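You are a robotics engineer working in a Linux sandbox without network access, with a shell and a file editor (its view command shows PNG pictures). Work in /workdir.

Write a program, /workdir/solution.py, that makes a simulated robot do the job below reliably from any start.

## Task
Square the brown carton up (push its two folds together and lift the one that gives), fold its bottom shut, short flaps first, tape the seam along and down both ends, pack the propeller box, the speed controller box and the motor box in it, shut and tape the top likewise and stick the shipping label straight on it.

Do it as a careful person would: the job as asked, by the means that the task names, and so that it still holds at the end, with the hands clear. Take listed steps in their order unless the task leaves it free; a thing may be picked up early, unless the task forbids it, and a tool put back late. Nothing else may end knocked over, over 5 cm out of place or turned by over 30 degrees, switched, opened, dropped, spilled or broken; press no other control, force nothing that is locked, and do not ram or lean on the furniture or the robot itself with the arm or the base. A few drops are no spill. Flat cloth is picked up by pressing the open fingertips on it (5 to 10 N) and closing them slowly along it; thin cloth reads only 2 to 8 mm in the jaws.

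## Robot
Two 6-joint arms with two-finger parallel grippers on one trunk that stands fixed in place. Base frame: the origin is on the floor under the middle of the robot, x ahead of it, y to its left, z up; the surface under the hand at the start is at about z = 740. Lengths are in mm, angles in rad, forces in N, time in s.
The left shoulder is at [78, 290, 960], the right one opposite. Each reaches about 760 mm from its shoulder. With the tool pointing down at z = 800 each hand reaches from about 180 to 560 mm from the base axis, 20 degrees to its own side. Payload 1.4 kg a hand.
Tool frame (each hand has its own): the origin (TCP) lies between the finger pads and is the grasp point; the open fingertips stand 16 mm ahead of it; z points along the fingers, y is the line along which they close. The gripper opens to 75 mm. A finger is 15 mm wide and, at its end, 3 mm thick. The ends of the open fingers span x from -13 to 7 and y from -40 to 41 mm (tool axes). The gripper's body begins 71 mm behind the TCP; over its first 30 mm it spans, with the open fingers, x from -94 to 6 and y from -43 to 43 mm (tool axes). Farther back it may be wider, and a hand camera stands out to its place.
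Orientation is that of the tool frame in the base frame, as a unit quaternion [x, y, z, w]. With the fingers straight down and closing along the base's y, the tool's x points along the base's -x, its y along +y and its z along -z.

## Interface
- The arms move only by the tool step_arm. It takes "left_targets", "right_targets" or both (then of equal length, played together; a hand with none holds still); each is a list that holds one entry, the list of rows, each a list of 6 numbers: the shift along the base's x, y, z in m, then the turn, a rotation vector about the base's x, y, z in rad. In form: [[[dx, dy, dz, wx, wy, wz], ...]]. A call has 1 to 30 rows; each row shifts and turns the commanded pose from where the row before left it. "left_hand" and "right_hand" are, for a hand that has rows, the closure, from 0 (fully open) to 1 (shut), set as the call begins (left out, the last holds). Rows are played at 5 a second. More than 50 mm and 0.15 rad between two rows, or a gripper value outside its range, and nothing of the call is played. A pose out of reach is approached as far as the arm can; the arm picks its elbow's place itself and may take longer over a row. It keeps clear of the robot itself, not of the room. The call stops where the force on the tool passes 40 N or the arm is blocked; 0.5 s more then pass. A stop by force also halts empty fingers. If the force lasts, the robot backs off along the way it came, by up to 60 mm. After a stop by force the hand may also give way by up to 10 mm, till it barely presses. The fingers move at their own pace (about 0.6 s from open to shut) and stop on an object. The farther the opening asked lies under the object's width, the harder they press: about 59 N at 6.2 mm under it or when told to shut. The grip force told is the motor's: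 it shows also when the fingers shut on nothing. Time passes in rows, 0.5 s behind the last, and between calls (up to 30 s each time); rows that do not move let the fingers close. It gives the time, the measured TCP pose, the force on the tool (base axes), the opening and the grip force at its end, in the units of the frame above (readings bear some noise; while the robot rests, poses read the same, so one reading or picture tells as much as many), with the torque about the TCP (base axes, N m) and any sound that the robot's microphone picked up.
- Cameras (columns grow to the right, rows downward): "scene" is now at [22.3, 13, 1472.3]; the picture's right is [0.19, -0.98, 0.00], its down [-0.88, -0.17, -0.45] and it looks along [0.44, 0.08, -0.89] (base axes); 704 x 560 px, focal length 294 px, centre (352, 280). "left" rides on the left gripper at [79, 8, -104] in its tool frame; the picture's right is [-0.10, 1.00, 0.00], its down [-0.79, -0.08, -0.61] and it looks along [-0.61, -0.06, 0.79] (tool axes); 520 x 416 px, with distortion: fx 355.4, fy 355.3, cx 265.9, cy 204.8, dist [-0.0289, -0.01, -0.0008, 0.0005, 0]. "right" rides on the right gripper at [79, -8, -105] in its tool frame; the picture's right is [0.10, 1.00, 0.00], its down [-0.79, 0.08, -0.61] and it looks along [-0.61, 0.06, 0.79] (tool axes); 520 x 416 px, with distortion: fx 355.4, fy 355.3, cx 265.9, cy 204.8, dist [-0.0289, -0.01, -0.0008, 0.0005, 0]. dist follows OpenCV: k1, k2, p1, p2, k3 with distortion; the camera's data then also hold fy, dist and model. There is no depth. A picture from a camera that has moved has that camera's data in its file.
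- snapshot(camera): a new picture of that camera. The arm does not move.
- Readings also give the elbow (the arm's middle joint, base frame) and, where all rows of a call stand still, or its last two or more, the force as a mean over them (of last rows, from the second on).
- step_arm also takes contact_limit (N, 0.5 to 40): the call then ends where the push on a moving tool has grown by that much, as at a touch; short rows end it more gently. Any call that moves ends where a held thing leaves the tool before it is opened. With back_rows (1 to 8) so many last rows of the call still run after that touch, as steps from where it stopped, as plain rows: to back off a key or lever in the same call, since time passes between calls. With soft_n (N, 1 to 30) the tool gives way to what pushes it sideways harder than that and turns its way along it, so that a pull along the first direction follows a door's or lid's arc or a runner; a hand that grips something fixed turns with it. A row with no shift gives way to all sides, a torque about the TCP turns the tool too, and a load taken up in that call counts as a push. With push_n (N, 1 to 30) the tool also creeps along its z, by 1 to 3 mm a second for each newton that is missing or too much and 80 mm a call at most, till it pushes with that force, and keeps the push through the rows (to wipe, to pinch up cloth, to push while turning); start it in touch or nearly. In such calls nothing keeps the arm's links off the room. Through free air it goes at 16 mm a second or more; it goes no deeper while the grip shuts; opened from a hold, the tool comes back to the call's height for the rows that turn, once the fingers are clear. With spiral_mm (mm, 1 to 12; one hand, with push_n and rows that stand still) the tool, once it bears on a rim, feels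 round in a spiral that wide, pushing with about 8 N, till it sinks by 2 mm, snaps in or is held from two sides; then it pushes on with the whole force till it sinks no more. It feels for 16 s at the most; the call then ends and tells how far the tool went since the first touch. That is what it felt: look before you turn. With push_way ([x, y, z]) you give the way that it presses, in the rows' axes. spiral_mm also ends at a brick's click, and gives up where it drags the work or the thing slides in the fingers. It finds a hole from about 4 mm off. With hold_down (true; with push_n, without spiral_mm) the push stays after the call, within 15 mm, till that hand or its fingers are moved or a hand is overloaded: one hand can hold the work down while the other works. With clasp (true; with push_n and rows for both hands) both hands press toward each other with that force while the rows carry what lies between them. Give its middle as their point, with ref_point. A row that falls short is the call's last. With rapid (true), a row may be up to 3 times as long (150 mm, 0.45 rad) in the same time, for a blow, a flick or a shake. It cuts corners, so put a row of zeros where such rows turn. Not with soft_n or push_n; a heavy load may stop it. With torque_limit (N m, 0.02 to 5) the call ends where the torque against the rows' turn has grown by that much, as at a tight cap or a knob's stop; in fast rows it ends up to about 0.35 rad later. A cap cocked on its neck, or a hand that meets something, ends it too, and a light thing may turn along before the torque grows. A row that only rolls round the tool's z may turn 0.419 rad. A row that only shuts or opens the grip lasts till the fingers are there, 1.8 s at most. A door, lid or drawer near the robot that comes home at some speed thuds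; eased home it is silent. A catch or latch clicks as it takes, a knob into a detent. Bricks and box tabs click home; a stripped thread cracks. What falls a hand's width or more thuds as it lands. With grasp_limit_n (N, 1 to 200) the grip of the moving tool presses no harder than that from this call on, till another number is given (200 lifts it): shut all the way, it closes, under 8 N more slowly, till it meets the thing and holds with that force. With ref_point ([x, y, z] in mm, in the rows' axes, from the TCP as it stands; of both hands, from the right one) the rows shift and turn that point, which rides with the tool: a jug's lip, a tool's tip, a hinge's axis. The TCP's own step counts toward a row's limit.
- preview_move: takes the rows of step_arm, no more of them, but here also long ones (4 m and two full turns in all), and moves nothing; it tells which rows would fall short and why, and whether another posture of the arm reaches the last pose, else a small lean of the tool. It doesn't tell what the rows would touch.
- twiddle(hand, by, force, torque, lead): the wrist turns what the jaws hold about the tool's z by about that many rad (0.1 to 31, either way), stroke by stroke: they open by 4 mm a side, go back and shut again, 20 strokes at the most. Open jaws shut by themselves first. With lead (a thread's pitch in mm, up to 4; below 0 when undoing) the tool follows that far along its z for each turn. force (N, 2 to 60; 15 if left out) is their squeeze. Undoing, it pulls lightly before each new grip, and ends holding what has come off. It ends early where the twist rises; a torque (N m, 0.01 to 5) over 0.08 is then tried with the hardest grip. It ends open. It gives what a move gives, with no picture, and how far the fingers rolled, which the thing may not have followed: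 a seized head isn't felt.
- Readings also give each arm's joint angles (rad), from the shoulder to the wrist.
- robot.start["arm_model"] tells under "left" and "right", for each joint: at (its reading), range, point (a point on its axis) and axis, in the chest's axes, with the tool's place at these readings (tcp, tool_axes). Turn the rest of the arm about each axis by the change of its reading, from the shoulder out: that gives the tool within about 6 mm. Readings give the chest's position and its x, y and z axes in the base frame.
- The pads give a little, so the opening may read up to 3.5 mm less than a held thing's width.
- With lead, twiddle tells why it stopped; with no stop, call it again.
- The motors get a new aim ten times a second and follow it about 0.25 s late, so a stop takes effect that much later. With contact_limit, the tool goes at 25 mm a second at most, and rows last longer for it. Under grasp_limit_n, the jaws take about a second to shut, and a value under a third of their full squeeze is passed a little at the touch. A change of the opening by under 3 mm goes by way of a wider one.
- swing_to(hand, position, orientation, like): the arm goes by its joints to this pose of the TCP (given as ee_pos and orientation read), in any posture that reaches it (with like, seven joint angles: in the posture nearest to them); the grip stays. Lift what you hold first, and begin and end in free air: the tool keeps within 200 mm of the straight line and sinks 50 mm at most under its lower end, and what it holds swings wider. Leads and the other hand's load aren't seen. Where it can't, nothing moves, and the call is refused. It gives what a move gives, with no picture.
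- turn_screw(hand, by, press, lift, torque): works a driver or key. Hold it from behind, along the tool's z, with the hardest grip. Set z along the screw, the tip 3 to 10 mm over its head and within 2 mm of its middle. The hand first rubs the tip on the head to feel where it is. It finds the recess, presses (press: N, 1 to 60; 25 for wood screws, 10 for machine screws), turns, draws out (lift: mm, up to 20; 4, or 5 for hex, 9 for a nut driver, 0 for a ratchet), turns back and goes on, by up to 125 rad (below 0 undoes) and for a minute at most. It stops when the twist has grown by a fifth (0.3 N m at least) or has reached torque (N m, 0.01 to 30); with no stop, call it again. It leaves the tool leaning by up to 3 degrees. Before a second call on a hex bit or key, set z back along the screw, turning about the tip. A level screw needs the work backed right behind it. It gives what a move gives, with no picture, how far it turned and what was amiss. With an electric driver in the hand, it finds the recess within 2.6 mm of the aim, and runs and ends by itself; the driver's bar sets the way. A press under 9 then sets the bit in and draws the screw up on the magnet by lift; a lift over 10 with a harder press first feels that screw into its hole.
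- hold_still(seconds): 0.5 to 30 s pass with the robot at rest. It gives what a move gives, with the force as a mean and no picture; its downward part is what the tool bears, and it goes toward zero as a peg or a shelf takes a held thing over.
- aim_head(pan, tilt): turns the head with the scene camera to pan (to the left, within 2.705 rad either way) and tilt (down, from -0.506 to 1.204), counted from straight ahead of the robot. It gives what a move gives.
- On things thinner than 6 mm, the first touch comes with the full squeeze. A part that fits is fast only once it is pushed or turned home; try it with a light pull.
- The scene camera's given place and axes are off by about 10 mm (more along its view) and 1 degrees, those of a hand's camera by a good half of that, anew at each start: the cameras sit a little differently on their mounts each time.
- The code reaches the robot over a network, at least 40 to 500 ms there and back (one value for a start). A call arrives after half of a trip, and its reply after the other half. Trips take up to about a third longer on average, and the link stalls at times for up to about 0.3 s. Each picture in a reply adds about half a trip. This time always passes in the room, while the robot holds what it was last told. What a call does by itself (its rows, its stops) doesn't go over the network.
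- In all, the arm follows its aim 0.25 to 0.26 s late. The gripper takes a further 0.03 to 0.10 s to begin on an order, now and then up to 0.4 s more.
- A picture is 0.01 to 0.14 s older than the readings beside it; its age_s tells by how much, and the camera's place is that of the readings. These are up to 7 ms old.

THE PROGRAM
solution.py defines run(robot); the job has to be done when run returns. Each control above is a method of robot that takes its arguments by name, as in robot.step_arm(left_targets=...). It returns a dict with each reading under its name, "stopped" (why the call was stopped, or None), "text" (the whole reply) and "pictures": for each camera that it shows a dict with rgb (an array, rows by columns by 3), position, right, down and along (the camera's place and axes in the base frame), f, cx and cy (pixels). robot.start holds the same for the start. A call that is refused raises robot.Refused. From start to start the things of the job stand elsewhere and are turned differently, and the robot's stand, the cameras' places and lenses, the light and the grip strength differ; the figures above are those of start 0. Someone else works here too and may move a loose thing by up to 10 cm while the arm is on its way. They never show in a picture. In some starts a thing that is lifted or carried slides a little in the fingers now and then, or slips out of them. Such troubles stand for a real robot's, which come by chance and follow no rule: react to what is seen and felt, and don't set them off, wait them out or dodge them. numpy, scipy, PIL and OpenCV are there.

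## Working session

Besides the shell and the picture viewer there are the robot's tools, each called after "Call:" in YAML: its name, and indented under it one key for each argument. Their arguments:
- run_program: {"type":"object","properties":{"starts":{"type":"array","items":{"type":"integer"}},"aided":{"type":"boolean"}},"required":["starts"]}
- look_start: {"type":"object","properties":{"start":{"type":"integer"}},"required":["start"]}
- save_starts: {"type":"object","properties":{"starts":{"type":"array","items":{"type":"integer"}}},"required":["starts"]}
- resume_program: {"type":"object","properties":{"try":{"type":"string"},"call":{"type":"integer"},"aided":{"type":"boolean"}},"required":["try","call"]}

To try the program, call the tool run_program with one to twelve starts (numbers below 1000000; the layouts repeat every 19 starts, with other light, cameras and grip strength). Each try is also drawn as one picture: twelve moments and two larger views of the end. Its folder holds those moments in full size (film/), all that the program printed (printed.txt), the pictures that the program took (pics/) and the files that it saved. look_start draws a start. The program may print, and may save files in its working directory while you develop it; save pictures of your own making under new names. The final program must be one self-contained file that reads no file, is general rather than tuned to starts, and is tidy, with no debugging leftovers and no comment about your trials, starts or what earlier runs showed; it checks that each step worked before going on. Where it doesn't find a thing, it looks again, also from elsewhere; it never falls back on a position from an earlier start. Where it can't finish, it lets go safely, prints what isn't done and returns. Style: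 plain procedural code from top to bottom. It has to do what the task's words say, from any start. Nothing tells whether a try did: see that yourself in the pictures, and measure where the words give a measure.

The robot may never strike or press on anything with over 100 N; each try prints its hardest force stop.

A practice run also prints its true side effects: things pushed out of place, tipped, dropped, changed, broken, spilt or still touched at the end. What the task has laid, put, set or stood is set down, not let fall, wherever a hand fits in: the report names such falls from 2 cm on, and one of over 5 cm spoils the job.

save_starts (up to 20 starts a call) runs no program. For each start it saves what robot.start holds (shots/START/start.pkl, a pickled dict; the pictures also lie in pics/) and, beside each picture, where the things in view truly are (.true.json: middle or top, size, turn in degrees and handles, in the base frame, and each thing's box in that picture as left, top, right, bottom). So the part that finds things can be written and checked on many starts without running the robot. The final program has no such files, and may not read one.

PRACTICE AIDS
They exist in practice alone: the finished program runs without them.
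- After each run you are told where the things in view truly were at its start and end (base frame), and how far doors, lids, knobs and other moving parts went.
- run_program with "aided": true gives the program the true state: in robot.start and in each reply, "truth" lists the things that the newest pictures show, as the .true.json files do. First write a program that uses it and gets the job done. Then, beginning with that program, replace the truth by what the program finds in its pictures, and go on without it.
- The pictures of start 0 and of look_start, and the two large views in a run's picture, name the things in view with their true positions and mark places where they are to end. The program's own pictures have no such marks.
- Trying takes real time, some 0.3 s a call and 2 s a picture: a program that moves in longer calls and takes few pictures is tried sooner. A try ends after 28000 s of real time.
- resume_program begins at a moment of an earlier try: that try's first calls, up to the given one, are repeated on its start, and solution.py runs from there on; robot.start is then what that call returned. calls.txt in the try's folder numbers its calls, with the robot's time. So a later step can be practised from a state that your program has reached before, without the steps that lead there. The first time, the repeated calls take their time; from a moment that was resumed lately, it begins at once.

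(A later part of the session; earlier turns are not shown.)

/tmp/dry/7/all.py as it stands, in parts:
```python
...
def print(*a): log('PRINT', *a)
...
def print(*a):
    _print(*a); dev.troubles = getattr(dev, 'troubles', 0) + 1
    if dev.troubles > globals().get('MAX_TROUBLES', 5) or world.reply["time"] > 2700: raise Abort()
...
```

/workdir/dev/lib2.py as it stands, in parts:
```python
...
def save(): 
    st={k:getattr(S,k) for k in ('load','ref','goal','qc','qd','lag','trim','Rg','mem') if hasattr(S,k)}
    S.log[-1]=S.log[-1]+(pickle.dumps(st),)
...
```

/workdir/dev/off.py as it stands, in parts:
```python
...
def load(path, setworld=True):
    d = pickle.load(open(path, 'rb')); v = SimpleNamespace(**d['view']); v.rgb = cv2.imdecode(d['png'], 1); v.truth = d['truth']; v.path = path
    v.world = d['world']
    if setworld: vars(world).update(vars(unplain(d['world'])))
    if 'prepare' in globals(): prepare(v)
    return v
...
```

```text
truly, parts that move: brown carton left wall turns from 90 (shut) to 0 (open) degrees: 2 at the start, 2 to 135 on the way, 89.2 at the end; brown carton front bottom flap turns from 90 (shut) to 0 (open) degrees: 0 at the start, 0 to 90.3 on the way, 89.9 at the end; brown carton left bottom flap turns from 90 (shut) to 0 (open) degrees: 0 at the start, 0 to 146.2 on the way, 89.7 at the end; brown carton back wall turns from 90 (shut) to 0 (open) degrees: 178 at the start, 45 to 178 on the way, 90.8 at the end; brown carton back bottom flap turns from 90 (shut) to 0 (open) degrees: 0 at the start, 0 to 90.3 on the way, 89.9 at the end; brown carton left top flap turns from 90 (shut) to 0 (open) degrees: 0 at the start, -1.4 to 142.9 on the way, 89.7 at the end; brown carton front top flap turns from 90 (shut) to 0 (open) degrees: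 0 at the start, 0 to 90.1 on the way, 90 at the end; brown carton back top flap turns from 90 (shut) to 0 (open) degrees: 0 at the start, 0 to 90.4 on the way, 89.9 at the end
square the carton up: the hands do not hold the carton

start 103: the program ran to its end; ended at 1635 s after 675 calls; force stops 0; side effects: none; picture: runs/060_start103/film.png
truly, at the start (base frame, mm): brown carton middle [356.0, -71.0, 742.0], turned -62.0 degrees; propeller box middle [415.0, 168.0, 754.0], turned -102.0 degrees; brown carton inside top [319.0, -90.0, 813.0], turned -62.0 degrees; speed controller box middle [304.0, 231.0, 753.0], turned -63.0 degrees; motor box middle [303.0, 136.0, 761.0], turned -79.0 degrees; shipping label middle [542.0, 168.0, 815.0], turned -112.0 degrees; brown carton left wall middle [339.0, -40.0, 748.0], turned to 2.0 degrees (shut 90.0, open 0.0); brown carton left bottom flap middle [269.0, -77.0, 748.0], turned to 0.0 degrees (shut 90.0, open 0.0); brown carton front bottom flap middle [282.0, -110.0, 742.0], turned to 0.0 degrees (shut 90.0, open 0.0); brown carton left top flap middle [409.0, -2.0, 748.0], turned to 0.0 degrees (shut 90.0, open 0.0); brown carton front top flap middle [430.0, -31.0, 742.0], turned to 0.0 degrees (shut 90.0, open 0.0); brown carton back wall middle [422.0, -194.0, 751.0], turned to 178.0 degrees (shut 90.0, open 0.0); brown carton back bottom flap middle [348.0, -233.0, 751.0], turned to 0.0 degrees (shut 90.0, open 0.0); brown carton back top flap middle [496.0, -154.0, 751.0], turned to 0.0 degrees (shut 90.0, open 0.0); label feeder middle [572.0, 156.0, 777.0], turned -112.0 degrees; red tape gun middle [435.0, -454.0, 769.0], turned -7.0 degrees
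truly, at the end (base frame, mm): motor box middle [431.0, -159.0, 766.0], turned -140.0 degrees; shipping label middle [461.0, -115.0, 840.0], turned -141.0 degrees; red tape gun middle [435.0, -453.0, 769.0], turned -7.0 degrees; brown carton back wall middle [383.0, -182.0, 790.0], turned to 90.8 degrees (shut 90.0, open 0.0); brown carton back top flap middle [410.0, -159.0, 838.0], turned to 89.9 degrees (shut 90.0, open 0.0); brown carton right wall middle [505.0, -219.0, 790.0], turned to 89.2 degrees (shut 90.0, open 0.0); label feeder middle [572.0, 156.0, 777.0], turned -112.0 degrees; brown carton front top flap middle [465.0, -112.0, 838.0], turned to 90.2 degrees (shut 90.0, open 0.0); brown carton left top flap middle [393.0, -81.0, 834.0], turned to 89.8 degrees (shut 90.0, open 0.0); brown carton left wall middle [370.0, -53.0, 790.0], turned to 89.2 degrees (shut 90.0, open 0.0)
truly, parts that move: brown carton left wall turns from 90 (shut) to 0 (open) degrees: 2 at the start, 2 to 135 on the way, 89.2 at the end; brown carton left bottom flap turns from 90 (shut) to 0 (open) degrees: 0 at the start, 0 to 145.9 on the way, 89.7 at the end; brown carton front bottom flap turns from 90 (shut) to 0 (open) degrees: 0 at the start, 0 to 90.3 on the way, 89.9 at the end; brown carton left top flap turns from 90 (shut) to 0 (open) degrees: 0 at the start, -1.5 to 145 on the way, 89.8 at the end; brown carton front top flap turns from 90 (shut) to 0 (open) degrees: 0 at the start, 0 to 90.2 on the way, 90.2 at the end; brown carton back wall turns from 90 (shut) to 0 (open) degrees: 178 at the start, 45 to 178 on the way, 90.8 at the end; brown carton back bottom flap turns from 90 (shut) to 0 (open) degrees: 0 at the start, 0 to 90.3 on the way, 90 at the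 end; brown carton back top flap turns from 90 (shut) to 0 (open) degrees: 0 at the start, -0.4 to 90.4 on the way, 89.9 at the end
tape the bottom: stopped in row 3 (right hand): the held thing left the tool; the commanded pose is now the measured one
tape the top: stopped in row 8 (right hand): the held thing left the tool; the commanded pose is now the measured one

start 104: the program ran to its end; ended at 1531 s after 637 calls; force stops 0; side effects: none; picture: runs/060_start104/film.png
truly, at the start (base frame, mm): brown carton middle [361.0, -205.0, 742.0], turned -115.0 degrees; propeller box middle [362.0, 176.0, 754.0], turned -31.0 degrees; brown carton inside top [323.0, -187.0, 813.0], turned -115.0 degrees; speed controller box middle [236.0, 198.0, 753.0], turned 112.0 degrees; motor box middle [272.0, 28.0, 761.0], turned 32.0 degrees; shipping label middle [498.0, 42.0, 815.0], turned -65.0 degrees; brown carton left wall middle [376.0, -173.0, 748.0], turned to 2.0 degrees (shut 90.0, open 0.0); brown carton left top flap middle [449.0, -207.0, 748.0], turned to 0.0 degrees (shut 90.0, open 0.0); brown carton left bottom flap middle [304.0, -139.0, 748.0], turned to 0.0 degrees (shut 90.0, open 0.0); brown carton front top flap middle [437.0, -240.0, 742.0], turned to 0.0 degrees (shut 90.0, open 0.0); brown carton front bottom flap middle [285.0, -169.0, 742.0], turned to 0.0 degrees (shut 90.0, open 0.0); brown carton back wall middle [302.0, -331.0, 751.0], turned to 178.0 degrees (shut 90.0, open 0.0); brown carton back top flap middle [378.0, -367.0, 751.0], turned to 0.0 degrees (shut 90.0, open 0.0); brown carton back bottom flap middle [226.0, -296.0, 751.0], turned to 0.0 degrees (shut 90.0, open 0.0); label feeder middle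 [528.0, 56.0, 777.0], turned -65.0 degrees; carton leaflet middle [679.0, -333.0, 873.0], turned -92.0 degrees
truly, at the end (base frame, mm): brown carton middle [499.0, -255.0, 790.0], turned -81.0 degrees; speed controller box middle [403.0, -213.0, 760.0], turned 99.0 degrees; motor box middle [408.0, -287.0, 767.0], turned -169.0 degrees; shipping label middle [459.0, -262.0, 840.0], turned -170.0 degrees; brown carton right top flap middle [440.0, -338.0, 834.0], turned to 89.9 degrees (shut 90.0, open 0.0); brown carton back top flap middle [393.0, -275.0, 838.0], turned to 89.9 degrees (shut 90.0, open 0.0); brown carton right wall middle [446.0, -374.0, 790.0], turned to 88.9 degrees (shut 90.0, open 0.0); brown carton back wall middle [358.0, -281.0, 790.0], turned to 91.1 degrees (shut 90.0, open 0.0); red tape gun middle [384.0, -564.0, 769.0], turned 28.0 degrees; brown carton front top flap middle [464.0, -261.0, 838.0], turned to 90.3 degrees (shut 90.0, open 0.0); brown carton left top flap middle [418.0, -198.0, 834.0], turned to 89.9 degrees (shut 90.0, open 0.0); brown carton left wall middle [411.0, -163.0, 790.0], turned to 88.9 degrees (shut 90.0, open 0.0); label feeder middle [528.0, 55.0, 777.0], turned -65.0 degrees; carton leaflet middle [679.0, -333.0, 873.0], turned -92.0 degrees
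truly, parts that move: brown carton left wall turns from 90 (shut) to 0 (open) degrees: 2 at the start, 2 to 135 on the way, 88.9 at the end; brown carton left top flap turns from 90 (shut) to 0 (open) degrees: 0 at the start, -1.7 to 145 on the way, 89.9 at the end; brown carton left bottom flap turns from 90 (shut) to 0 (open) degrees: 0 at the start, 0 to 143.6 on the way, 89.7 at the end; brown carton front top flap turns from 90 (shut) to 0 (open) degrees: 0 at the start, 0 to 90.3 on the way, 90.3 at the end; brown carton front bottom flap turns from 90 (shut) to 0 (open) degrees: 0 at the start, -1.5 to 90.3 on the way, 89.9 at the end; brown carton back wall turns from 90 (shut) to 0 (open) degrees: 178 at the start, 45 to 178 on the way, 91.1 at the end; brown carton back top flap turns from 90 (shut) to 0 (open) degrees: 0 at the start, -0.2 to 90.3 on the way, 89.9 at the end; brown carton back bottom flap turns from 90 (shut) to 0 (open) degrees: 0 at the start, -1.5 to 90.3 on the way, 89.9 at the end
stand it on its head: the left hand could not follow its way

start 105: the program ran to its end; ended at 1570 s after 666 calls; force stops 0; side effects: none; picture: runs/060_start105/film.png
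truly, at the start (base frame, mm): brown carton middle [347.0, -216.0, 742.0], turned -97.0 degrees; propeller box middle [369.0, 12.0, 754.0], turned -87.0 degrees; brown carton inside top [305.0, -210.0, 813.0], turned -97.0 degrees; speed controller box middle [240.0, 165.0, 753.0], turned 73.0 degrees; motor box middle [291.0, 59.0, 761.0], turned 96.0 degrees; shipping label middle [466.0, 9.0, 815.0], turned -77.0 degrees; brown carton front bottom flap middle [263.0, -205.0, 742.0], turned to 0.0 degrees (shut 90.0, open 0.0); brown carton left wall middle [351.0, -181.0, 748.0], turned to 2.0 degrees (shut 90.0, open 0.0); brown carton left bottom flap middle [272.0, -171.0, 748.0], turned to 0.0 degrees (shut 90.0, open 0.0); brown carton back wall middle [329.0, -355.0, 751.0], turned to 178.0 degrees (shut 90.0, open 0.0); brown carton back bottom flap middle [245.0, -344.0, 751.0], turned to 0.0 degrees (shut 90.0, open 0.0); brown carton front top flap middle [430.0, -227.0, 742.0], turned to 0.0 degrees (shut 90.0, open 0.0); brown carton left top flap middle [430.0, -191.0, 748.0], turned to 0.0 degrees (shut 90.0, open 0.0); brown carton back top flap middle [412.0, -365.0, 751.0], turned to 0.0 degrees (shut 90.0, open 0.0); label feeder middle [498.0, 16.0, 777.0], turned -77.0 degrees; red tape gun middle [450.0, -567.0, 769.0], turned 3.0 degrees
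truly, at the end (base frame, mm): brown carton middle [492.0, -236.0, 790.0], turned -71.0 degrees; motor box middle [412.0, -282.0, 767.0], turned 19.0 degrees; shipping label middle [457.0, -248.0, 840.0], turned -161.0 degrees; brown carton back top flap middle [391.0, -274.0, 838.0], turned to 89.9 degrees (shut 90.0, open 0.0); brown carton right top flap middle [447.0, -328.0, 834.0], turned to 89.9 degrees (shut 90.0, open 0.0); brown carton back wall middle [357.0, -285.0, 790.0], turned to 91.5 degrees (shut 90.0, open 0.0); brown carton right wall middle [459.0, -362.0, 790.0], turned to 88.5 degrees (shut 90.0, open 0.0); brown carton front top flap middle [459.0, -247.0, 838.0], turned to 90.3 degrees (shut 90.0, open 0.0); brown carton left top flap middle [403.0, -193.0, 834.0], turned to 89.9 degrees (shut 90.0, open 0.0); red tape gun middle [450.0, -566.0, 769.0], turned 2.0 degrees; brown carton left wall middle [391.0, -160.0, 790.0], turned to 88.5 degrees (shut 90.0, open 0.0); brown carton front bottom flap middle [459.0, -247.0, 742.0], turned to 90.0 degrees (shut 90.0, open 0.0); label feeder middle [498.0, 16.0, 777.0], turned -76.0 degrees
truly, parts that move: brown carton front bottom flap turns from 90 (shut) to 0 (open) degrees: 0 at the start, -1.5 to 90.3 on the way, 90 at the end; brown carton left wall turns from 90 (shut) to 0 (open) degrees: 2 at the start, 2 to 135 on the way, 88.5 at the end; brown carton left bottom flap turns from 90 (shut) to 0 (open) degrees: 0 at the start, 0 to 145.8 on the way, 89.7 at the end; brown carton back wall turns from 90 (shut) to 0 (open) degrees: 178 at the start, 45 to 178 on the way, 91.5 at the end; brown carton back bottom flap turns from 90 (shut) to 0 (open) degrees: 0 at the start, -1.5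 to 90.3 on the way, 90 at the end; brown carton front top flap turns from 90 (shut) to 0 (open) degrees: 0 at the start, -0.3 to 90.3 on the way, 90.3 at the end; brown carton left top flap turns from 90 (shut) to 0 (open) degrees: 0 at the start, -1.5 to 144.4 on the way, 89.9 at the end; brown carton back top flap turns from 90 (shut) to 0 (open) degrees: 0 at the start, -0.5 to 90.3 on the way, 89.9 at the end

start 106: the program ran to its end; ended at 1655 s after 608 calls; force stops 0; side effects: none; picture: runs/060_start106/film.png
truly, at the start (base frame, mm): brown carton middle [482.0, -124.0, 742.0], turned -86.0 degrees; propeller box middle [499.0, 305.0, 754.0], turned 0.0 degrees; brown carton inside top [440.0, -127.0, 813.0], turned -86.0 degrees; speed controller box middle [380.0, 321.0, 753.0], turned 89.0 degrees; motor box middle [390.0, 92.0, 761.0], turned -101.0 degrees; shipping label middle [498.0, 134.0, 815.0], turned -81.0 degrees; brown carton left bottom flap middle [400.0, -95.0, 748.0], turned to 0.0 degrees (shut 90.0, open 0.0); brown carton front bottom flap middle [399.0, -131.0, 742.0], turned to 0.0 degrees (shut 90.0, open 0.0); label feeder middle [530.0, 139.0, 777.0], turned -81.0 degrees; brown carton back bottom flap middle [409.0, -270.0, 751.0], turned to 0.0 degrees (shut 90.0, open 0.0); brown carton left wall middle [480.0, -89.0, 748.0], turned to 2.0 degrees (shut 90.0, open 0.0); brown carton back wall middle [493.0, -264.0, 751.0], turned to 178.0 degrees (shut 90.0, open 0.0); brown carton left top flap middle [559.0, -83.0, 748.0], turned to 0.0 degrees (shut 90.0, open 0.0); brown carton front top flap middle [566.0, -118.0, 742.0], turned to 0.0 degrees (shut 90.0, open 0.0); brown carton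 back top flap middle [576.0, -257.0, 751.0], turned to 0.0 degrees (shut 90.0, open 0.0); red tape gun middle [553.0, -443.0, 769.0], turned -1.0 degrees
truly, at the end (base frame, mm): speed controller box middle [389.0, -166.0, 760.0], turned 124.0 degrees; shipping label middle [470.0, -182.0, 841.0], turned -146.0 degrees; brown carton back top flap middle [410.0, -226.0, 838.0], turned to 89.9 degrees (shut 90.0, open 0.0); brown carton back wall middle [380.0, -246.0, 790.0], turned to 91.7 degrees (shut 90.0, open 0.0); brown carton right top flap middle [478.0, -263.0, 834.0], turned to 89.9 degrees (shut 90.0, open 0.0); brown carton right wall middle [499.0, -292.0, 790.0], turned to 88.3 degrees (shut 90.0, open 0.0); brown carton front top flap middle [467.0, -182.0, 838.0], turned to 90.3 degrees (shut 90.0, open 0.0); brown carton left top flap middle [399.0, -145.0, 834.0], turned to 89.9 degrees (shut 90.0, open 0.0); label feeder middle [530.0, 139.0, 777.0], turned -81.0 degrees; red tape gun middle [554.0, -439.0, 769.0], turned -1.0 degrees; brown carton left wall middle [378.0, -116.0, 790.0], turned to 88.3 degrees (shut 90.0, open 0.0)
truly, parts that move: brown carton left bottom flap turns from 90 (shut) to 0 (open) degrees: 0 at the start, 0 to 145.4 on the way, 89.7 at the end; brown carton front bottom flap turns from 90 (shut) to 0 (open) degrees: 0 at the start, 0 to 90.3 on the way, 89.9 at the end; brown carton back bottom flap turns from 90 (shut) to 0 (open) degrees: 0 at the start, 0 to 90.3 on the way, 90 at the end; brown carton left wall turns from 90 (shut) to 0 (open) degrees: 2 at the start, 2 to 135 on the way, 88.3 at the end; brown carton back wall turns from 90 (shut) to 0 (open) degrees: 178 at the start, 45 to 178 on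 the way, 91.7 at the end; brown carton left top flap turns from 90 (shut) to 0 (open) degrees: 0 at the start, -1.4 to 145 on the way, 89.9 at the end; brown carton front top flap turns from 90 (shut) to 0 (open) degrees: 0 at the start, 0 to 90.3 on the way, 90.3 at the end; brown carton back top flap turns from 90 (shut) to 0 (open) degrees: 0 at the start, -0.7 to 90.3 on the way, 89.9 at the end

start 107: the program ran to its end; ended at 1525 s after 610 calls; force stops 0; side effects: none; picture: runs/060_start107/film.png
truly, at the start (base frame, mm): brown carton middle [376.0, -191.0, 742.0], turned -72.0 degrees; propeller box middle [448.0, 3.0, 754.0], turned -177.0 degrees; brown carton inside top [336.0, -204.0, 813.0], turned -72.0 degrees; speed controller box middle [314.0, 217.0, 753.0], turned 131.0 degrees; motor box middle [298.0, 75.0, 761.0], turned 31.0 degrees; shipping label middle [435.0, 175.0, 815.0], turned -107.0 degrees; brown carton left wall middle [365.0, -157.0, 748.0], turned to 2.0 degrees (shut 90.0, open 0.0); brown carton left bottom flap middle [289.0, -182.0, 748.0], turned to 0.0 degrees (shut 90.0, open 0.0); brown carton front bottom flap middle [296.0, -216.0, 742.0], turned to 0.0 degrees (shut 90.0, open 0.0); brown carton left top flap middle [441.0, -133.0, 748.0], turned to 0.0 degrees (shut 90.0, open 0.0); brown carton front top flap middle [456.0, -165.0, 742.0], turned to 0.0 degrees (shut 90.0, open 0.0); brown carton back wall middle [419.0, -324.0, 751.0], turned to 178.0 degrees (shut 90.0, open 0.0); brown carton back bottom flap middle [339.0, -350.0, 751.0], turned to 0.0 degrees (shut 90.0, open 0.0); brown carton back top flap middle [499.0, -298.0, 751.0], turned to 0.0 degrees (shut 90.0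, open 0.0); label feeder middle [467.0, 165.0, 777.0], turned -107.0 degrees; red tape gun middle [445.0, -522.0, 769.0], turned 10.0 degrees
truly, at the end (base frame, mm): brown carton middle [496.0, -94.0, 790.0], turned -50.0 degrees; speed controller box middle [387.0, -103.0, 760.0], turned 130.0 degrees; motor box middle [437.0, -165.0, 767.0], turned -139.0 degrees; shipping label middle [465.0, -115.0, 841.0], turned -140.0 degrees; label feeder middle [467.0, 165.0, 777.0], turned -107.0 degrees; red tape gun middle [448.0, -519.0, 769.0], turned 11.0 degrees; brown carton back wall middle [387.0, -188.0, 790.0], turned to 91.1 degrees (shut 90.0, open 0.0); brown carton back top flap middle [414.0, -165.0, 838.0], turned to 90.0 degrees (shut 90.0, open 0.0); brown carton right wall middle [509.0, -223.0, 790.0], turned to 88.9 degrees (shut 90.0, open 0.0); brown carton front top flap middle [468.0, -117.0, 838.0], turned to 90.2 degrees (shut 90.0, open 0.0); brown carton left top flap middle [396.0, -85.0, 834.0], turned to 89.9 degrees (shut 90.0, open 0.0); brown carton left wall middle [373.0, -59.0, 790.0], turned to 88.9 degrees (shut 90.0, open 0.0)
truly, parts that move: brown carton left wall turns from 90 (shut) to 0 (open) degrees: 2 at the start, 2 to 135 on the way, 88.9 at the end; brown carton left bottom flap turns from 90 (shut) to 0 (open) degrees: 0 at the start, 0 to 144.3 on the way, 89.7 at the end; brown carton front bottom flap turns from 90 (shut) to 0 (open) degrees: 0 at the start, 0 to 90.4 on the way, 90 at the end; brown carton left top flap turns from 90 (shut) to 0 (open) degrees: 0 at the start, -1.5 to 144.1 on the way, 89.9 at the end; brown carton front top flap turns from 90 (shut) to 0 (open) degrees: 0 at the start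, -0.4 to 90.3 on the way, 90.2 at the end; brown carton back wall turns from 90 (shut) to 0 (open) degrees: 178 at the start, 45 to 178 on the way, 91.1 at the end; brown carton back bottom flap turns from 90 (shut) to 0 (open) degrees: 0 at the start, 0 to 90.3 on the way, 89.9 at the end; brown carton back top flap turns from 90 (shut) to 0 (open) degrees: 0 at the start, -0.1 to 90.4 on the way, 90 at the end

start 108: the program ran to its end; ended at 1060 s after 394 calls; force stops 0; side effects: sc props is still touched; picture: runs/060_start108/film.png
truly, at the start (base frame, mm): brown carton middle [365.0, -180.0, 742.0], turned -90.0 degrees; propeller box middle [278.0, 204.0, 754.0], turned -5.0 degrees; brown carton inside top [323.0, -180.0, 813.0], turned -90.0 degrees; speed controller box middle [349.0, 105.0, 753.0], turned 49.0 degrees; motor box middle [240.0, -21.0, 761.0], turned 166.0 degrees; shipping label middle [468.0, 50.0, 815.0], turned -90.0 degrees; brown carton left wall middle [365.0, -145.0, 748.0], turned to 2.0 degrees (shut 90.0, open 0.0); brown carton front bottom flap middle [281.0, -180.0, 742.0], turned to 0.0 degrees (shut 90.0, open 0.0); brown carton left bottom flap middle [285.0, -145.0, 748.0], turned to 0.0 degrees (shut 90.0, open 0.0); brown carton back wall middle [365.0, -320.0, 751.0], turned to 178.0 degrees (shut 90.0, open 0.0); brown carton front top flap middle [449.0, -180.0, 742.0], turned to 0.0 degrees (shut 90.0, open 0.0); brown carton left top flap middle [445.0, -145.0, 748.0], turned to 0.0 degrees (shut 90.0, open 0.0); brown carton back bottom flap middle [281.0, -320.0, 751.0], turned to 0.0 degrees (shut 90.0, open 0.0); brown carton back top flap middle [449.0, -320.0, 751.0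], turned to 0.0 degrees (shut 90.0, open 0.0); label feeder middle [501.0, 50.0, 777.0], turned -90.0 degrees; carton leaflet middle [699.0, -250.0, 873.0], turned -90.0 degrees
truly, at the end (base frame, mm): brown carton middle [448.0, -186.0, 790.0], turned -92.0 degrees; propeller box middle [306.0, -442.0, 994.0], turned 151.0 degrees; brown carton inside top [376.0, -184.0, 748.0], turned -92.0 degrees; speed controller box middle [349.0, 105.0, 753.0], turned 49.0 degrees; motor box middle [237.0, 81.0, 761.0], turned 81.0 degrees; shipping label middle [468.0, 50.0, 815.0], turned -90.0 degrees; brown carton right top flap middle [372.0, -292.0, 870.0], turned to -0.0 degrees (shut 90.0, open 0.0); brown carton right wall middle [372.0, -292.0, 790.0], turned to 89.2 degrees (shut 90.0, open 0.0); brown carton back top flap middle [305.0, -183.0, 874.0], turned to 1.2 degrees (shut 90.0, open 0.0); brown carton front top flap middle [448.0, -186.0, 874.0], turned to 0.6 degrees (shut 90.0, open 0.0); brown carton right bottom flap middle [373.0, -256.0, 746.0], turned to 89.8 degrees (shut 90.0, open 0.0); brown carton back wall middle [304.0, -183.0, 790.0], turned to 90.8 degrees (shut 90.0, open 0.0); red tape gun middle [521.0, -560.0, 769.0], turned 32.0 degrees; brown carton back bottom flap middle [339.0, -184.0, 742.0], turned to 89.8 degrees (shut 90.0, open 0.0); brown carton front bottom flap middle [412.0, -185.0, 742.0], turned to 90.1 degrees (shut 90.0, open 0.0); brown carton left top flap middle [380.0, -78.0, 870.0], turned to 0.1 degrees (shut 90.0, open 0.0)
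truly, parts that move: brown carton left wall turns from 90 (shut) to 0 (open) degrees: 2 at the start, 2 to 135 on the way, 89.2 at the end; brown carton front bottom flap turns from 90 (shut) to 0 (open) degrees: 0 at the start, 0 to 90.4 on the way, 90.1 at the end; brown carton left bottom flap turns from 90 (shut) to 0 (open) degrees: 0 at the start, 0 to 144.5 on the way, 89.8 at the end; brown carton back wall turns from 90 (shut) to 0 (open) degrees: 178 at the start, 45 to 178 on the way, 90.8 at the end; brown carton front top flap turns from 90 (shut) to 0 (open) degrees: 0 at the start, -0.8 to 1.7 on the way, 0.6 at the end; brown carton left top flap turns from 90 (shut) to 0 (open) degrees: 0 at the start, 0 to 0.1 on the way, 0.1 at the end; brown carton back bottom flap turns from 90 (shut) to 0 (open) degrees: 0 at the start, 0 to 90.3 on the way, 89.8 at the end; brown carton back top flap turns from 90 (shut) to 0 (open) degrees: 0 at the start, -0.3 to 2.5 on the way, 1.2 at the end
pack the boxes: the right hand could not follow its way
pack the boxes: the right hand could not follow its way
pack the boxes: the right hand could not follow its way
pack the boxes: the right arm has no free way
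pack the boxes: the right arm has no free way
pack the boxes: the right arm has no free way
pack the boxes: the right arm has no free way
pack the boxes: the right arm has no free way
Not done: pack the boxes, fold the short top flaps, fold the long top flaps, tape the top, take the label, lay the label on the top, press the label down, put the tape gun back
The hands are not drawn back: the right arm has no free way

start 109: the program ran to its end; ended at 2046 s after 771 calls; force stops 0; side effects: none; picture: runs/060_start109/film.png
truly, at the start (base frame, mm): brown carton middle [433.0, -275.0, 742.0], turned -74.0 degrees; propeller box middle [496.0, 69.0, 754.0], turned 72.0 degrees; brown carton inside top [393.0, -286.0, 813.0], turned -74.0 degrees; speed controller box middle [389.0, 152.0, 753.0], turned 54.0 degrees; motor box middle [344.0, -13.0, 761.0], turned 53.0 degrees; shipping label middle [588.0, 43.0, 815.0], turned -85.0 degrees; brown carton left bottom flap middle [347.0, -263.0, 748.0], turned to 0.0 degrees (shut 90.0, open 0.0); brown carton front bottom flap middle [353.0, -298.0, 742.0], turned to 0.0 degrees (shut 90.0, open 0.0); brown carton left wall middle [424.0, -241.0, 748.0], turned to 2.0 degrees (shut 90.0, open 0.0); brown carton back bottom flap middle [391.0, -432.0, 751.0], turned to 0.0 degrees (shut 90.0, open 0.0); brown carton left top flap middle [501.0, -219.0, 748.0], turned to 0.0 degrees (shut 90.0, open 0.0); brown carton back wall middle [472.0, -409.0, 751.0], turned to 178.0 degrees (shut 90.0, open 0.0); brown carton front top flap middle [514.0, -251.0, 742.0], turned to 0.0 degrees (shut 90.0, open 0.0); brown carton back top flap middle [552.0, -386.0, 751.0], turned to 0.0 degrees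 (shut 90.0, open 0.0); red tape gun middle [484.0, -592.0, 769.0], turned 23.0 degrees
truly, at the end (base frame, mm): brown carton middle [493.0, -215.0, 790.0], turned -71.0 degrees; motor box middle [410.0, -261.0, 767.0], turned 20.0 degrees; shipping label middle [458.0, -225.0, 840.0], turned -161.0 degrees; brown carton right top flap middle [448.0, -307.0, 834.0], turned to 89.9 degrees (shut 90.0, open 0.0); brown carton back top flap middle [392.0, -253.0, 838.0], turned to 89.8 degrees (shut 90.0, open 0.0); brown carton back wall middle [358.0, -265.0, 790.0], turned to 91.6 degrees (shut 90.0, open 0.0); brown carton right wall middle [460.0, -341.0, 790.0], turned to 88.4 degrees (shut 90.0, open 0.0); brown carton front top flap middle [459.0, -226.0, 838.0], turned to 90.2 degrees (shut 90.0, open 0.0); brown carton left top flap middle [403.0, -172.0, 834.0], turned to 89.9 degrees (shut 90.0, open 0.0); red tape gun middle [481.0, -590.0, 769.0], turned 23.0 degrees; brown carton left wall middle [391.0, -139.0, 790.0], turned to 88.4 degrees (shut 90.0, open 0.0)
truly, parts that move: brown carton left bottom flap turns from 90 (shut) to 0 (open) degrees: 0 at the start, 0 to 146.7 on the way, 89.7 at the end; brown carton front bottom flap turns from 90 (shut) to 0 (open) degrees: 0 at the start, -1.5 to 90.4 on the way, 89.9 at the end; brown carton left wall turns from 90 (shut) to 0 (open) degrees: 2 at the start, 2 to 135 on the way, 88.4 at the end; brown carton back bottom flap turns from 90 (shut) to 0 (open) degrees: 0 at the start, -1.5 to 90.3 on the way, 89.9 at the end; brown carton left top flap turns from 90 (shut) to 0 (open) degrees: 0 at the start, -1.6 to 145 on the way, 89.9 at the end; brown carton back wall turns from 90 (shut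) to 0 (open) degrees: 178 at the start, 45 to 178 on the way, 91.6 at the end; brown carton front top flap turns from 90 (shut) to 0 (open) degrees: 0 at the start, -0.1 to 90.3 on the way, 90.2 at the end; brown carton back top flap turns from 90 (shut) to 0 (open) degrees: 0 at the start, -0.4 to 90.4 on the way, 89.8 at the end
make room: the propeller box is not where it was seen
make room: the propeller box is not where it was seen
make room: the propeller box is not where it was seen
make room: the propeller box is not where it was seen
make room: the propeller box is not where it was seen
make room: stopped in row 8 (left hand): the held thing left the tool; the commanded pose is now the measured one
square the carton up: the hands do not hold the carton

start 110: the program ran to its end; ended at 1507 s after 621 calls; force stops 0; side effects: none; picture: runs/060_start110/film.png
truly, at the start (base frame, mm): brown carton middle [465.0, -180.0, 742.0], turned -90.0 degrees; propeller box middle [425.0, 171.0, 754.0], turned 116.0 degrees; brown carton inside top [423.0, -180.0, 813.0], turned -90.0 degrees; speed controller box middle [318.0, 147.0, 753.0], turned -105.0 degrees; motor box middle [326.0, -11.0, 761.0], turned 154.0 degrees; shipping label middle [568.0, 50.0, 815.0], turned -90.0 degrees; brown carton left bottom flap middle [385.0, -145.0, 748.0], turned to 0.0 degrees (shut 90.0, open 0.0); brown carton front bottom flap middle [381.0, -180.0, 742.0], turned to 0.0 degrees (shut 90.0, open 0.0); brown carton back bottom flap middle [381.0, -320.0, 751.0], turned to 0.0 degrees (shut 90.0, open 0.0); brown carton left wall middle [465.0, -145.0, 748.0], turned to 2.0 degrees (shut 90.0, open 0.0); brown carton back wall middle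 [465.0, -320.0, 751.0], turned to 178.0 degrees (shut 90.0, open 0.0); label feeder middle [601.0, 50.0, 777.0], turned -90.0 degrees; brown carton left top flap middle [545.0, -145.0, 748.0], turned to 0.0 degrees (shut 90.0, open 0.0); brown carton front top flap middle [549.0, -180.0, 742.0], turned to 0.0 degrees (shut 90.0, open 0.0); brown carton back top flap middle [549.0, -320.0, 751.0], turned to 0.0 degrees (shut 90.0, open 0.0)
truly, at the end (base frame, mm): brown carton middle [486.0, -215.0, 790.0], turned -78.0 degrees; motor box middle [401.0, -250.0, 767.0], turned -78.0 degrees; shipping label middle [454.0, -224.0, 840.0], turned -169.0 degrees; brown carton right top flap middle [431.0, -300.0, 834.0], turned to 89.9 degrees (shut 90.0, open 0.0); brown carton back top flap middle [381.0, -238.0, 838.0], turned to 89.9 degrees (shut 90.0, open 0.0); brown carton right wall middle [438.0, -335.0, 790.0], turned to 89.5 degrees (shut 90.0, open 0.0); brown carton back wall middle [346.0, -246.0, 790.0], turned to 90.5 degrees (shut 90.0, open 0.0); brown carton front top flap middle [451.0, -223.0, 838.0], turned to 90.2 degrees (shut 90.0, open 0.0); red tape gun middle [491.0, -535.0, 769.0], turned 11.0 degrees; brown carton left top flap middle [402.0, -161.0, 834.0], turned to 89.9 degrees (shut 90.0, open 0.0); brown carton left wall middle [394.0, -126.0, 790.0], turned to 89.5 degrees (shut 90.0, open 0.0)
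truly, parts that move: brown carton left bottom flap turns from 90 (shut) to 0 (open) degrees: 0 at the start, 0 to 145.5 on the way, 89.7 at the end; brown carton front bottom flap turns from 90 (shut) to 0 (open) degrees: 0 at the start, 0 to 90.3 on the way, 90 at the end; brown carton back bottom flap turns from 90 (shut) to 0 (open) degrees: 0 at the start, 0 to 90.3 on the way, 89.9 at the end; brown carton left wall turns from 90 (shut) to 0 (open) degrees: 2 at the start, 2 to 135 on the way, 89.5 at the end; brown carton back wall turns from 90 (shut) to 0 (open) degrees: 178 at the start, 45 to 178 on the way, 90.5 at the end; brown carton left top flap turns from 90 (shut) to 0 (open) degrees: 0 at the start, -1.3 to 145 on the way, 89.9 at the end; brown carton front top flap turns from 90 (shut) to 0 (open) degrees: 0 at the start, -0.7 to 90.3 on the way, 90.2 at the end; brown carton back top flap turns from 90 (shut) to 0 (open) degrees: 0 at the start, 0 to 90.4 on the way, 89.9 at the end

start 111: the program ran to its end; ended at 1553 s after 626 calls; force stops 0; side effects: none; picture: runs/060_start111/film.png
truly, at the start (base frame, mm): propeller box middle [390.0, 176.0, 754.0], turned -154.0 degrees; brown carton inside top [445.0, -202.0, 813.0], turned -109.0 degrees; speed controller box middle [346.0, -17.0, 753.0], turned 61.0 degrees; motor box middle [568.0, 182.0, 761.0], turned -75.0 degrees; shipping label middle [471.0, 33.0, 815.0], turned -92.0 degrees; brown carton front bottom flap middle [406.0, -188.0, 742.0], turned to 0.0 degrees (shut 90.0, open 0.0); brown carton left bottom flap middle [421.0, -156.0, 748.0], turned to 0.0 degrees (shut 90.0, open 0.0); brown carton back bottom flap middle [361.0,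 -320.0, 751.0], turned to 0.0 degrees (shut 90.0, open 0.0); brown carton left wall middle [497.0, -182.0, 748.0], turned to 2.0 degrees (shut 90.0, open 0.0); brown carton back wall middle [440.0, -348.0, 751.0], turned to 178.0 degrees (shut 90.0, open 0.0); brown carton left top flap middle [572.0, -208.0, 748.0], turned to 0.0 degrees (shut 90.0, open 0.0); brown carton front top flap middle [565.0, -242.0, 742.0], turned to 0.0 degrees (shut 90.0, open 0.0); brown carton back top flap middle [519.0, -375.0, 751.0], turned to 0.0 degrees (shut 90.0, open 0.0); label feeder middle [504.0, 32.0, 777.0], turned -92.0 degrees; carton leaflet middle [742.0, -222.0, 873.0], turned -99.0 degrees; red tape gun middle [525.0, -586.0, 769.0], turned 19.0 degrees
truly, at the end (base frame, mm): motor box middle [448.0, -219.0, 767.0], turned -55.0 degrees; shipping label middle [481.0, -172.0, 840.0], turned -145.0 degrees; brown carton back top flap middle [424.0, -217.0, 838.0], turned to 89.9 degrees (shut 90.0, open 0.0); brown carton back wall middle [395.0, -238.0, 790.0], turned to 91.5 degrees (shut 90.0, open 0.0); brown carton right top flap middle [493.0, -252.0, 834.0], turned to 90.0 degrees (shut 90.0, open 0.0); brown carton right wall middle [515.0, -280.0, 790.0], turned to 88.5 degrees (shut 90.0, open 0.0); brown carton front top flap middle [480.0, -171.0, 838.0], turned to 90.3 degrees (shut 90.0, open 0.0); brown carton left top flap middle [411.0, -136.0, 834.0], turned to 90.0 degrees (shut 90.0, open 0.0); brown carton back bottom flap middle [424.0, -217.0, 742.0], turned to 90.0 degrees (shut 90.0, open 0.0); red tape gun middle [523.0, -584.0, 769.0], turned 19.0 degrees; brown carton left wall middle [389.0, -108.0, 790.0], turned to 88.5 degrees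 (shut 90.0, open 0.0); label feeder middle [504.0, 32.0, 777.0], turned -92.0 degrees
truly, parts that move: brown carton front bottom flap turns from 90 (shut) to 0 (open) degrees: 0 at the start, 0 to 90.3 on the way, 89.9 at the end; brown carton left bottom flap turns from 90 (shut) to 0 (open) degrees: 0 at the start, 0 to 142.1 on the way, 89.7 at the end; brown carton back bottom flap turns from 90 (shut) to 0 (open) degrees: 0 at the start, -0.2 to 90.3 on the way, 90 at the end; brown carton left wall turns from 90 (shut) to 0 (open) degrees: 2 at the start, 2 to 135 on the way, 88.5 at the end; brown carton back wall turns from 90 (shut) to 0 (open) degrees: 178 at the start, 45 to 178 on the way, 91.5 at the end; brown carton left top flap turns from 90 (shut) to 0 (open) degrees: 0 at the start, -1.5 to 145.1 on the way, 90 at the end; brown carton front top flap turns from 90 (shut) to 0 (open) degrees: 0 at the start, -0.1 to 90.3 on the way, 90.3 at the end; brown carton back top flap turns from 90 (shut) to 0 (open) degrees: 0 at the start, 0 to 90.3 on the way, 89.9 at the end
```

```bash
cd /workdir
ls runs/060_start101 runs/060_start101/film; ls runs/060_start101/pics/*.png | tail -22 | xargs -n1 basename | tr '\n' ' '; tail -42 runs/060_start101/calls.txt | tr '\n' ';'; echo; ls runs/060_start108/pics/*.png | tail -12 | xargs -n1 basename | tr '\n' ' '; tail -60 runs/060_start108/calls.txt | tr '\n' ';'; cat runs/060_start101/printed.txt | head -3
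```

```text
runs/060_start101:
calls.txt
film
film.png
pics
printed.txt
solution.py

runs/060_start101/film:
00_0s.png
01_119s.png
02_363s.png
03_603s.png
04_819s.png
05_917s.png
06_998s.png
07_1047s.png
08_1075s.png
09_1121s.png
10_1145s.png
11_1168s.png
441_scene.png 443_left.png 453_scene.png 454_scene.png 455_scene.png 457_left.png 467_scene.png 468_scene.png 469_scene.png 471_left.png 481_scene.png 482_scene.png 483_scene.png 485_left.png 495_scene.png 496_scene.png 497_scene.png 499_left.png 509_scene.png 510_scene.png 511_scene.png 513_left.png 448 1096.2 s snapshot;449 1098.1 s snapshot;450 1099.2 s snapshot;451 1103.7 s step_arm;452 1103.9 s snapshot;453 1107.1 s step_arm;454 1108.2 s step_arm;455 1109.9 s step_arm;456 1112.2 s step_arm;457 1113.9 s step_arm;458 1116.2 s step_arm;459 1118.7 s step_arm;460 1119.6 s swing_to;461 1120.4 s swing_to;462 1120.6 s snapshot;463 1122.5 s snapshot;464 1123.8 s snapshot;465 1127.9 s step_arm;466 1128.0 s snapshot;467 1131.4 s step_arm;468 1132.5 s step_arm;469 1134.2 s step_arm;470 1136.5 s step_arm;471 1138.2 s step_arm;472 1140.5 s step_arm;473 1143.0 s step_arm;474 1143.9 s swing_to;475 1144.8 s swing_to;476 1145.0 s snapshot;477 1146.5 s snapshot;478 1147.6 s snapshot;479 1151.3 s step_arm;480 1151.5 s snapshot;481 1154.5 s step_arm;482 1155.7 s step_arm;483 1157.3 s step_arm;484 1159.7 s step_arm;485 1161.3 s step_arm;486 1163.7 s step_arm;487 1166.2 s step_arm;488 1167.1 s swing_to;489 1168.0 s swing_to;
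341_scene.png 343_scene.png 355_scene.png 357_scene.png 366_scene.png 367_scene.png 368_scene.png 371_right.png 390_scene.png 391_scene.png 392_scene.png 395_right.png 335 913.9 s step_arm;336 915.3 s step_arm;337 915.6 s snapshot;338 917.4 s step_arm;339 919.2 s step_arm;340 921.6 s step_arm;341 923.6 s step_arm;342 924.6 s step_arm;343 926.4 s step_arm;344 927.5 s step_arm;345 928.7 s step_arm;346 930.5 s step_arm;347 931.7 s step_arm;348 933.5 s step_arm;349 934.7 s step_arm;350 941.5 s step_arm;351 942.9 s step_arm;352 949.7 s step_arm;353 951.1 s step_arm;354 952.2 s swing_to;355 953.3 s swing_to;356 953.6 s snapshot;357 957.2 s snapshot;358 958.4 s snapshot;359 966.5 s step_arm;360 967.9 s step_arm;361 968.1 s snapshot;362 971.4 s step_arm;363 973.1 s step_arm;364 974.5 s step_arm;365 975.9 s step_arm;366 979.8 s step_arm;367 982.4 s step_arm;368 988.1 s step_arm;369 990.5 s step_arm;370 992.1 s step_arm;371 997.2 s step_arm;372 998.4 s step_arm;373 999.6 s step_arm;374 1004.6 s step_arm;375 1005.8 s step_arm;376 1007.0 s step_arm;377 1015.0 s step_arm;378 1019.0 s step_arm;379 1025.8 s step_arm;380 1029.7 s step_arm;381 1030.8 s swing_to;382 1031.7 s swing_to;383 1036.9 s step_arm;384 1039.4 s step_arm;385 1041.8 s step_arm;386 1043.9 s step_arm;387 1044.9 s swing_to;388 1046.0 s swing_to;389 1051.2 s step_arm;390 1053.7 s step_arm;391 1056.1 s step_arm;392 1058.3 s step_arm;393 1059.3 s swing_to;394 1060.3 s swing_to;pack the boxes: stopped in row 3 (left hand): the force on the tool passed its limit at 47 N (the readings are from after the stop); the commanded pose is now the measured one
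pack the boxes: stopped in row 3 (left hand): the force on the tool passed its limit at 48 N (the readings are from after the stop); the commanded pose is now the measured one
pack the boxes: stopped in row 3 (left hand): the force on the tool passed its limit at 48 N (the readings are from after the stop); the commanded pose is now the measured one
```

View /workdir/runs/060_start101/film.png

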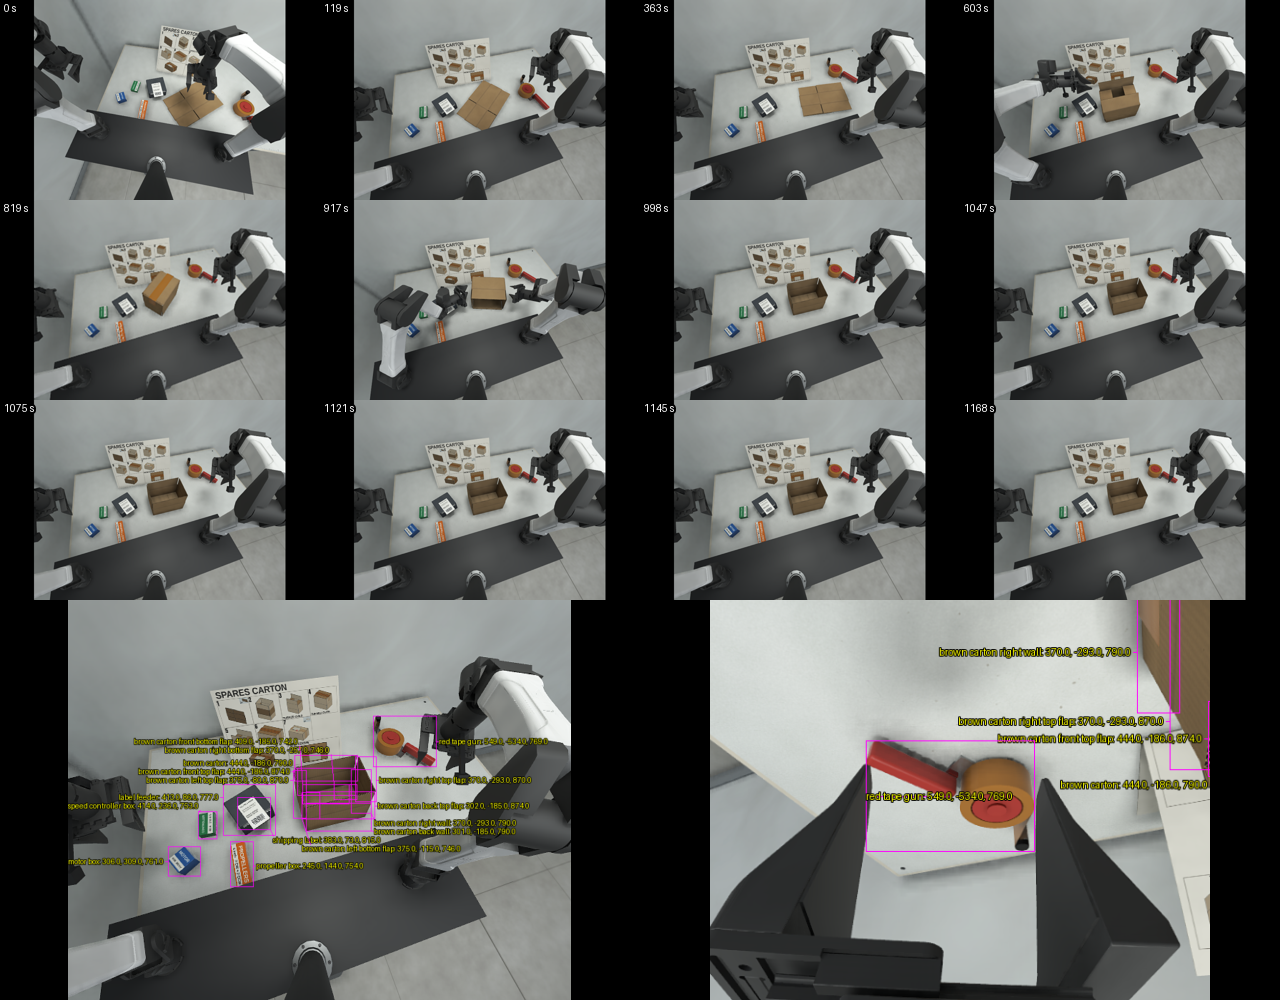

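```bash
cd /workdir; python3 - <<'E'
from PIL import Image
import json
a=[Image.open('runs/060_start101/pics/%s.png'%n).convert('RGB') for n in ('443_left','513_left')]+[Image.open('runs/060_start108/pics/%s.png'%n).convert('RGB') for n in ('371_right','395_right')]
S=Image.new('RGB',(1040,832))
for i,im in enumerate(a): S.paste(im,(i%2*520,i//2*416))
S.save('/tmp/m.png')
for f in ('060_start101/pics/513_left','060_start108/pics/371_right','060_start108/pics/395_right'): print(json.load(open('runs/%s.json'%f)))
E
grep -n "" runs/060_start101/calls.txt | sed -n '372,392p' | cut -d: -f2 | tr '\n' ';'
```

```text
{'position': [237.4, 141.9, 972.5], 'right': [0.0274, 0.9996, 0.0067], 'down': [0.9983, -0.0276, 0.0515], 'along': [0.0516, 0.0053, -0.9986], 'f': 355.4, 'cx': 265.9, 'cy': 204.8, 'fy': 355.3, 'dist': [-0.0289, -0.01, -0.0008, 0.0005, 0], 'model': 'radial', 'age_s': 0.053}
{'position': [318.9, 204.6, 967.9], 'right': [0.0169, -0.9999, 0.0011], 'down': [-0.91, -0.0149, 0.4144], 'along': [-0.4143, -0.0079, -0.9101], 'f': 355.4, 'cx': 265.9, 'cy': 204.8, 'fy': 355.3, 'dist': [-0.0289, -0.01, -0.0008, 0.0005, 0], 'model': 'radial', 'age_s': 0.13}
{'position': [322.1, 204.6, 965.5], 'right': [0.0155, -0.9999, 0.0067], 'down': [-0.9089, -0.0114, 0.417], 'along': [-0.4169, -0.0126, -0.9089], 'f': 355.4, 'cx': 265.9, 'cy': 204.8, 'fy': 355.3, 'dist': [-0.0289, -0.01, -0.0008, 0.0005, 0], 'model': 'radial', 'age_s': 0.134}
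372 961.7 s step_arm;373 965.0 s step_arm;374 966.5 s step_arm;375 968.4 s step_arm;376 969.9 s step_arm;377 973.4 s step_arm;378 973.6 s snapshot;379 975.9 s snapshot;380 977.0 s snapshot;381 981.1 s step_arm;382 981.2 s snapshot;383 984.5 s step_arm;384 985.6 s step_arm;385 987.3 s step_arm;386 989.6 s step_arm;387 991.3 s step_arm;388 993.6 s step_arm;389 996.1 s step_arm;390 997.0 s swing_to;391 997.9 s swing_to;392 998.1 s snapshot;
```

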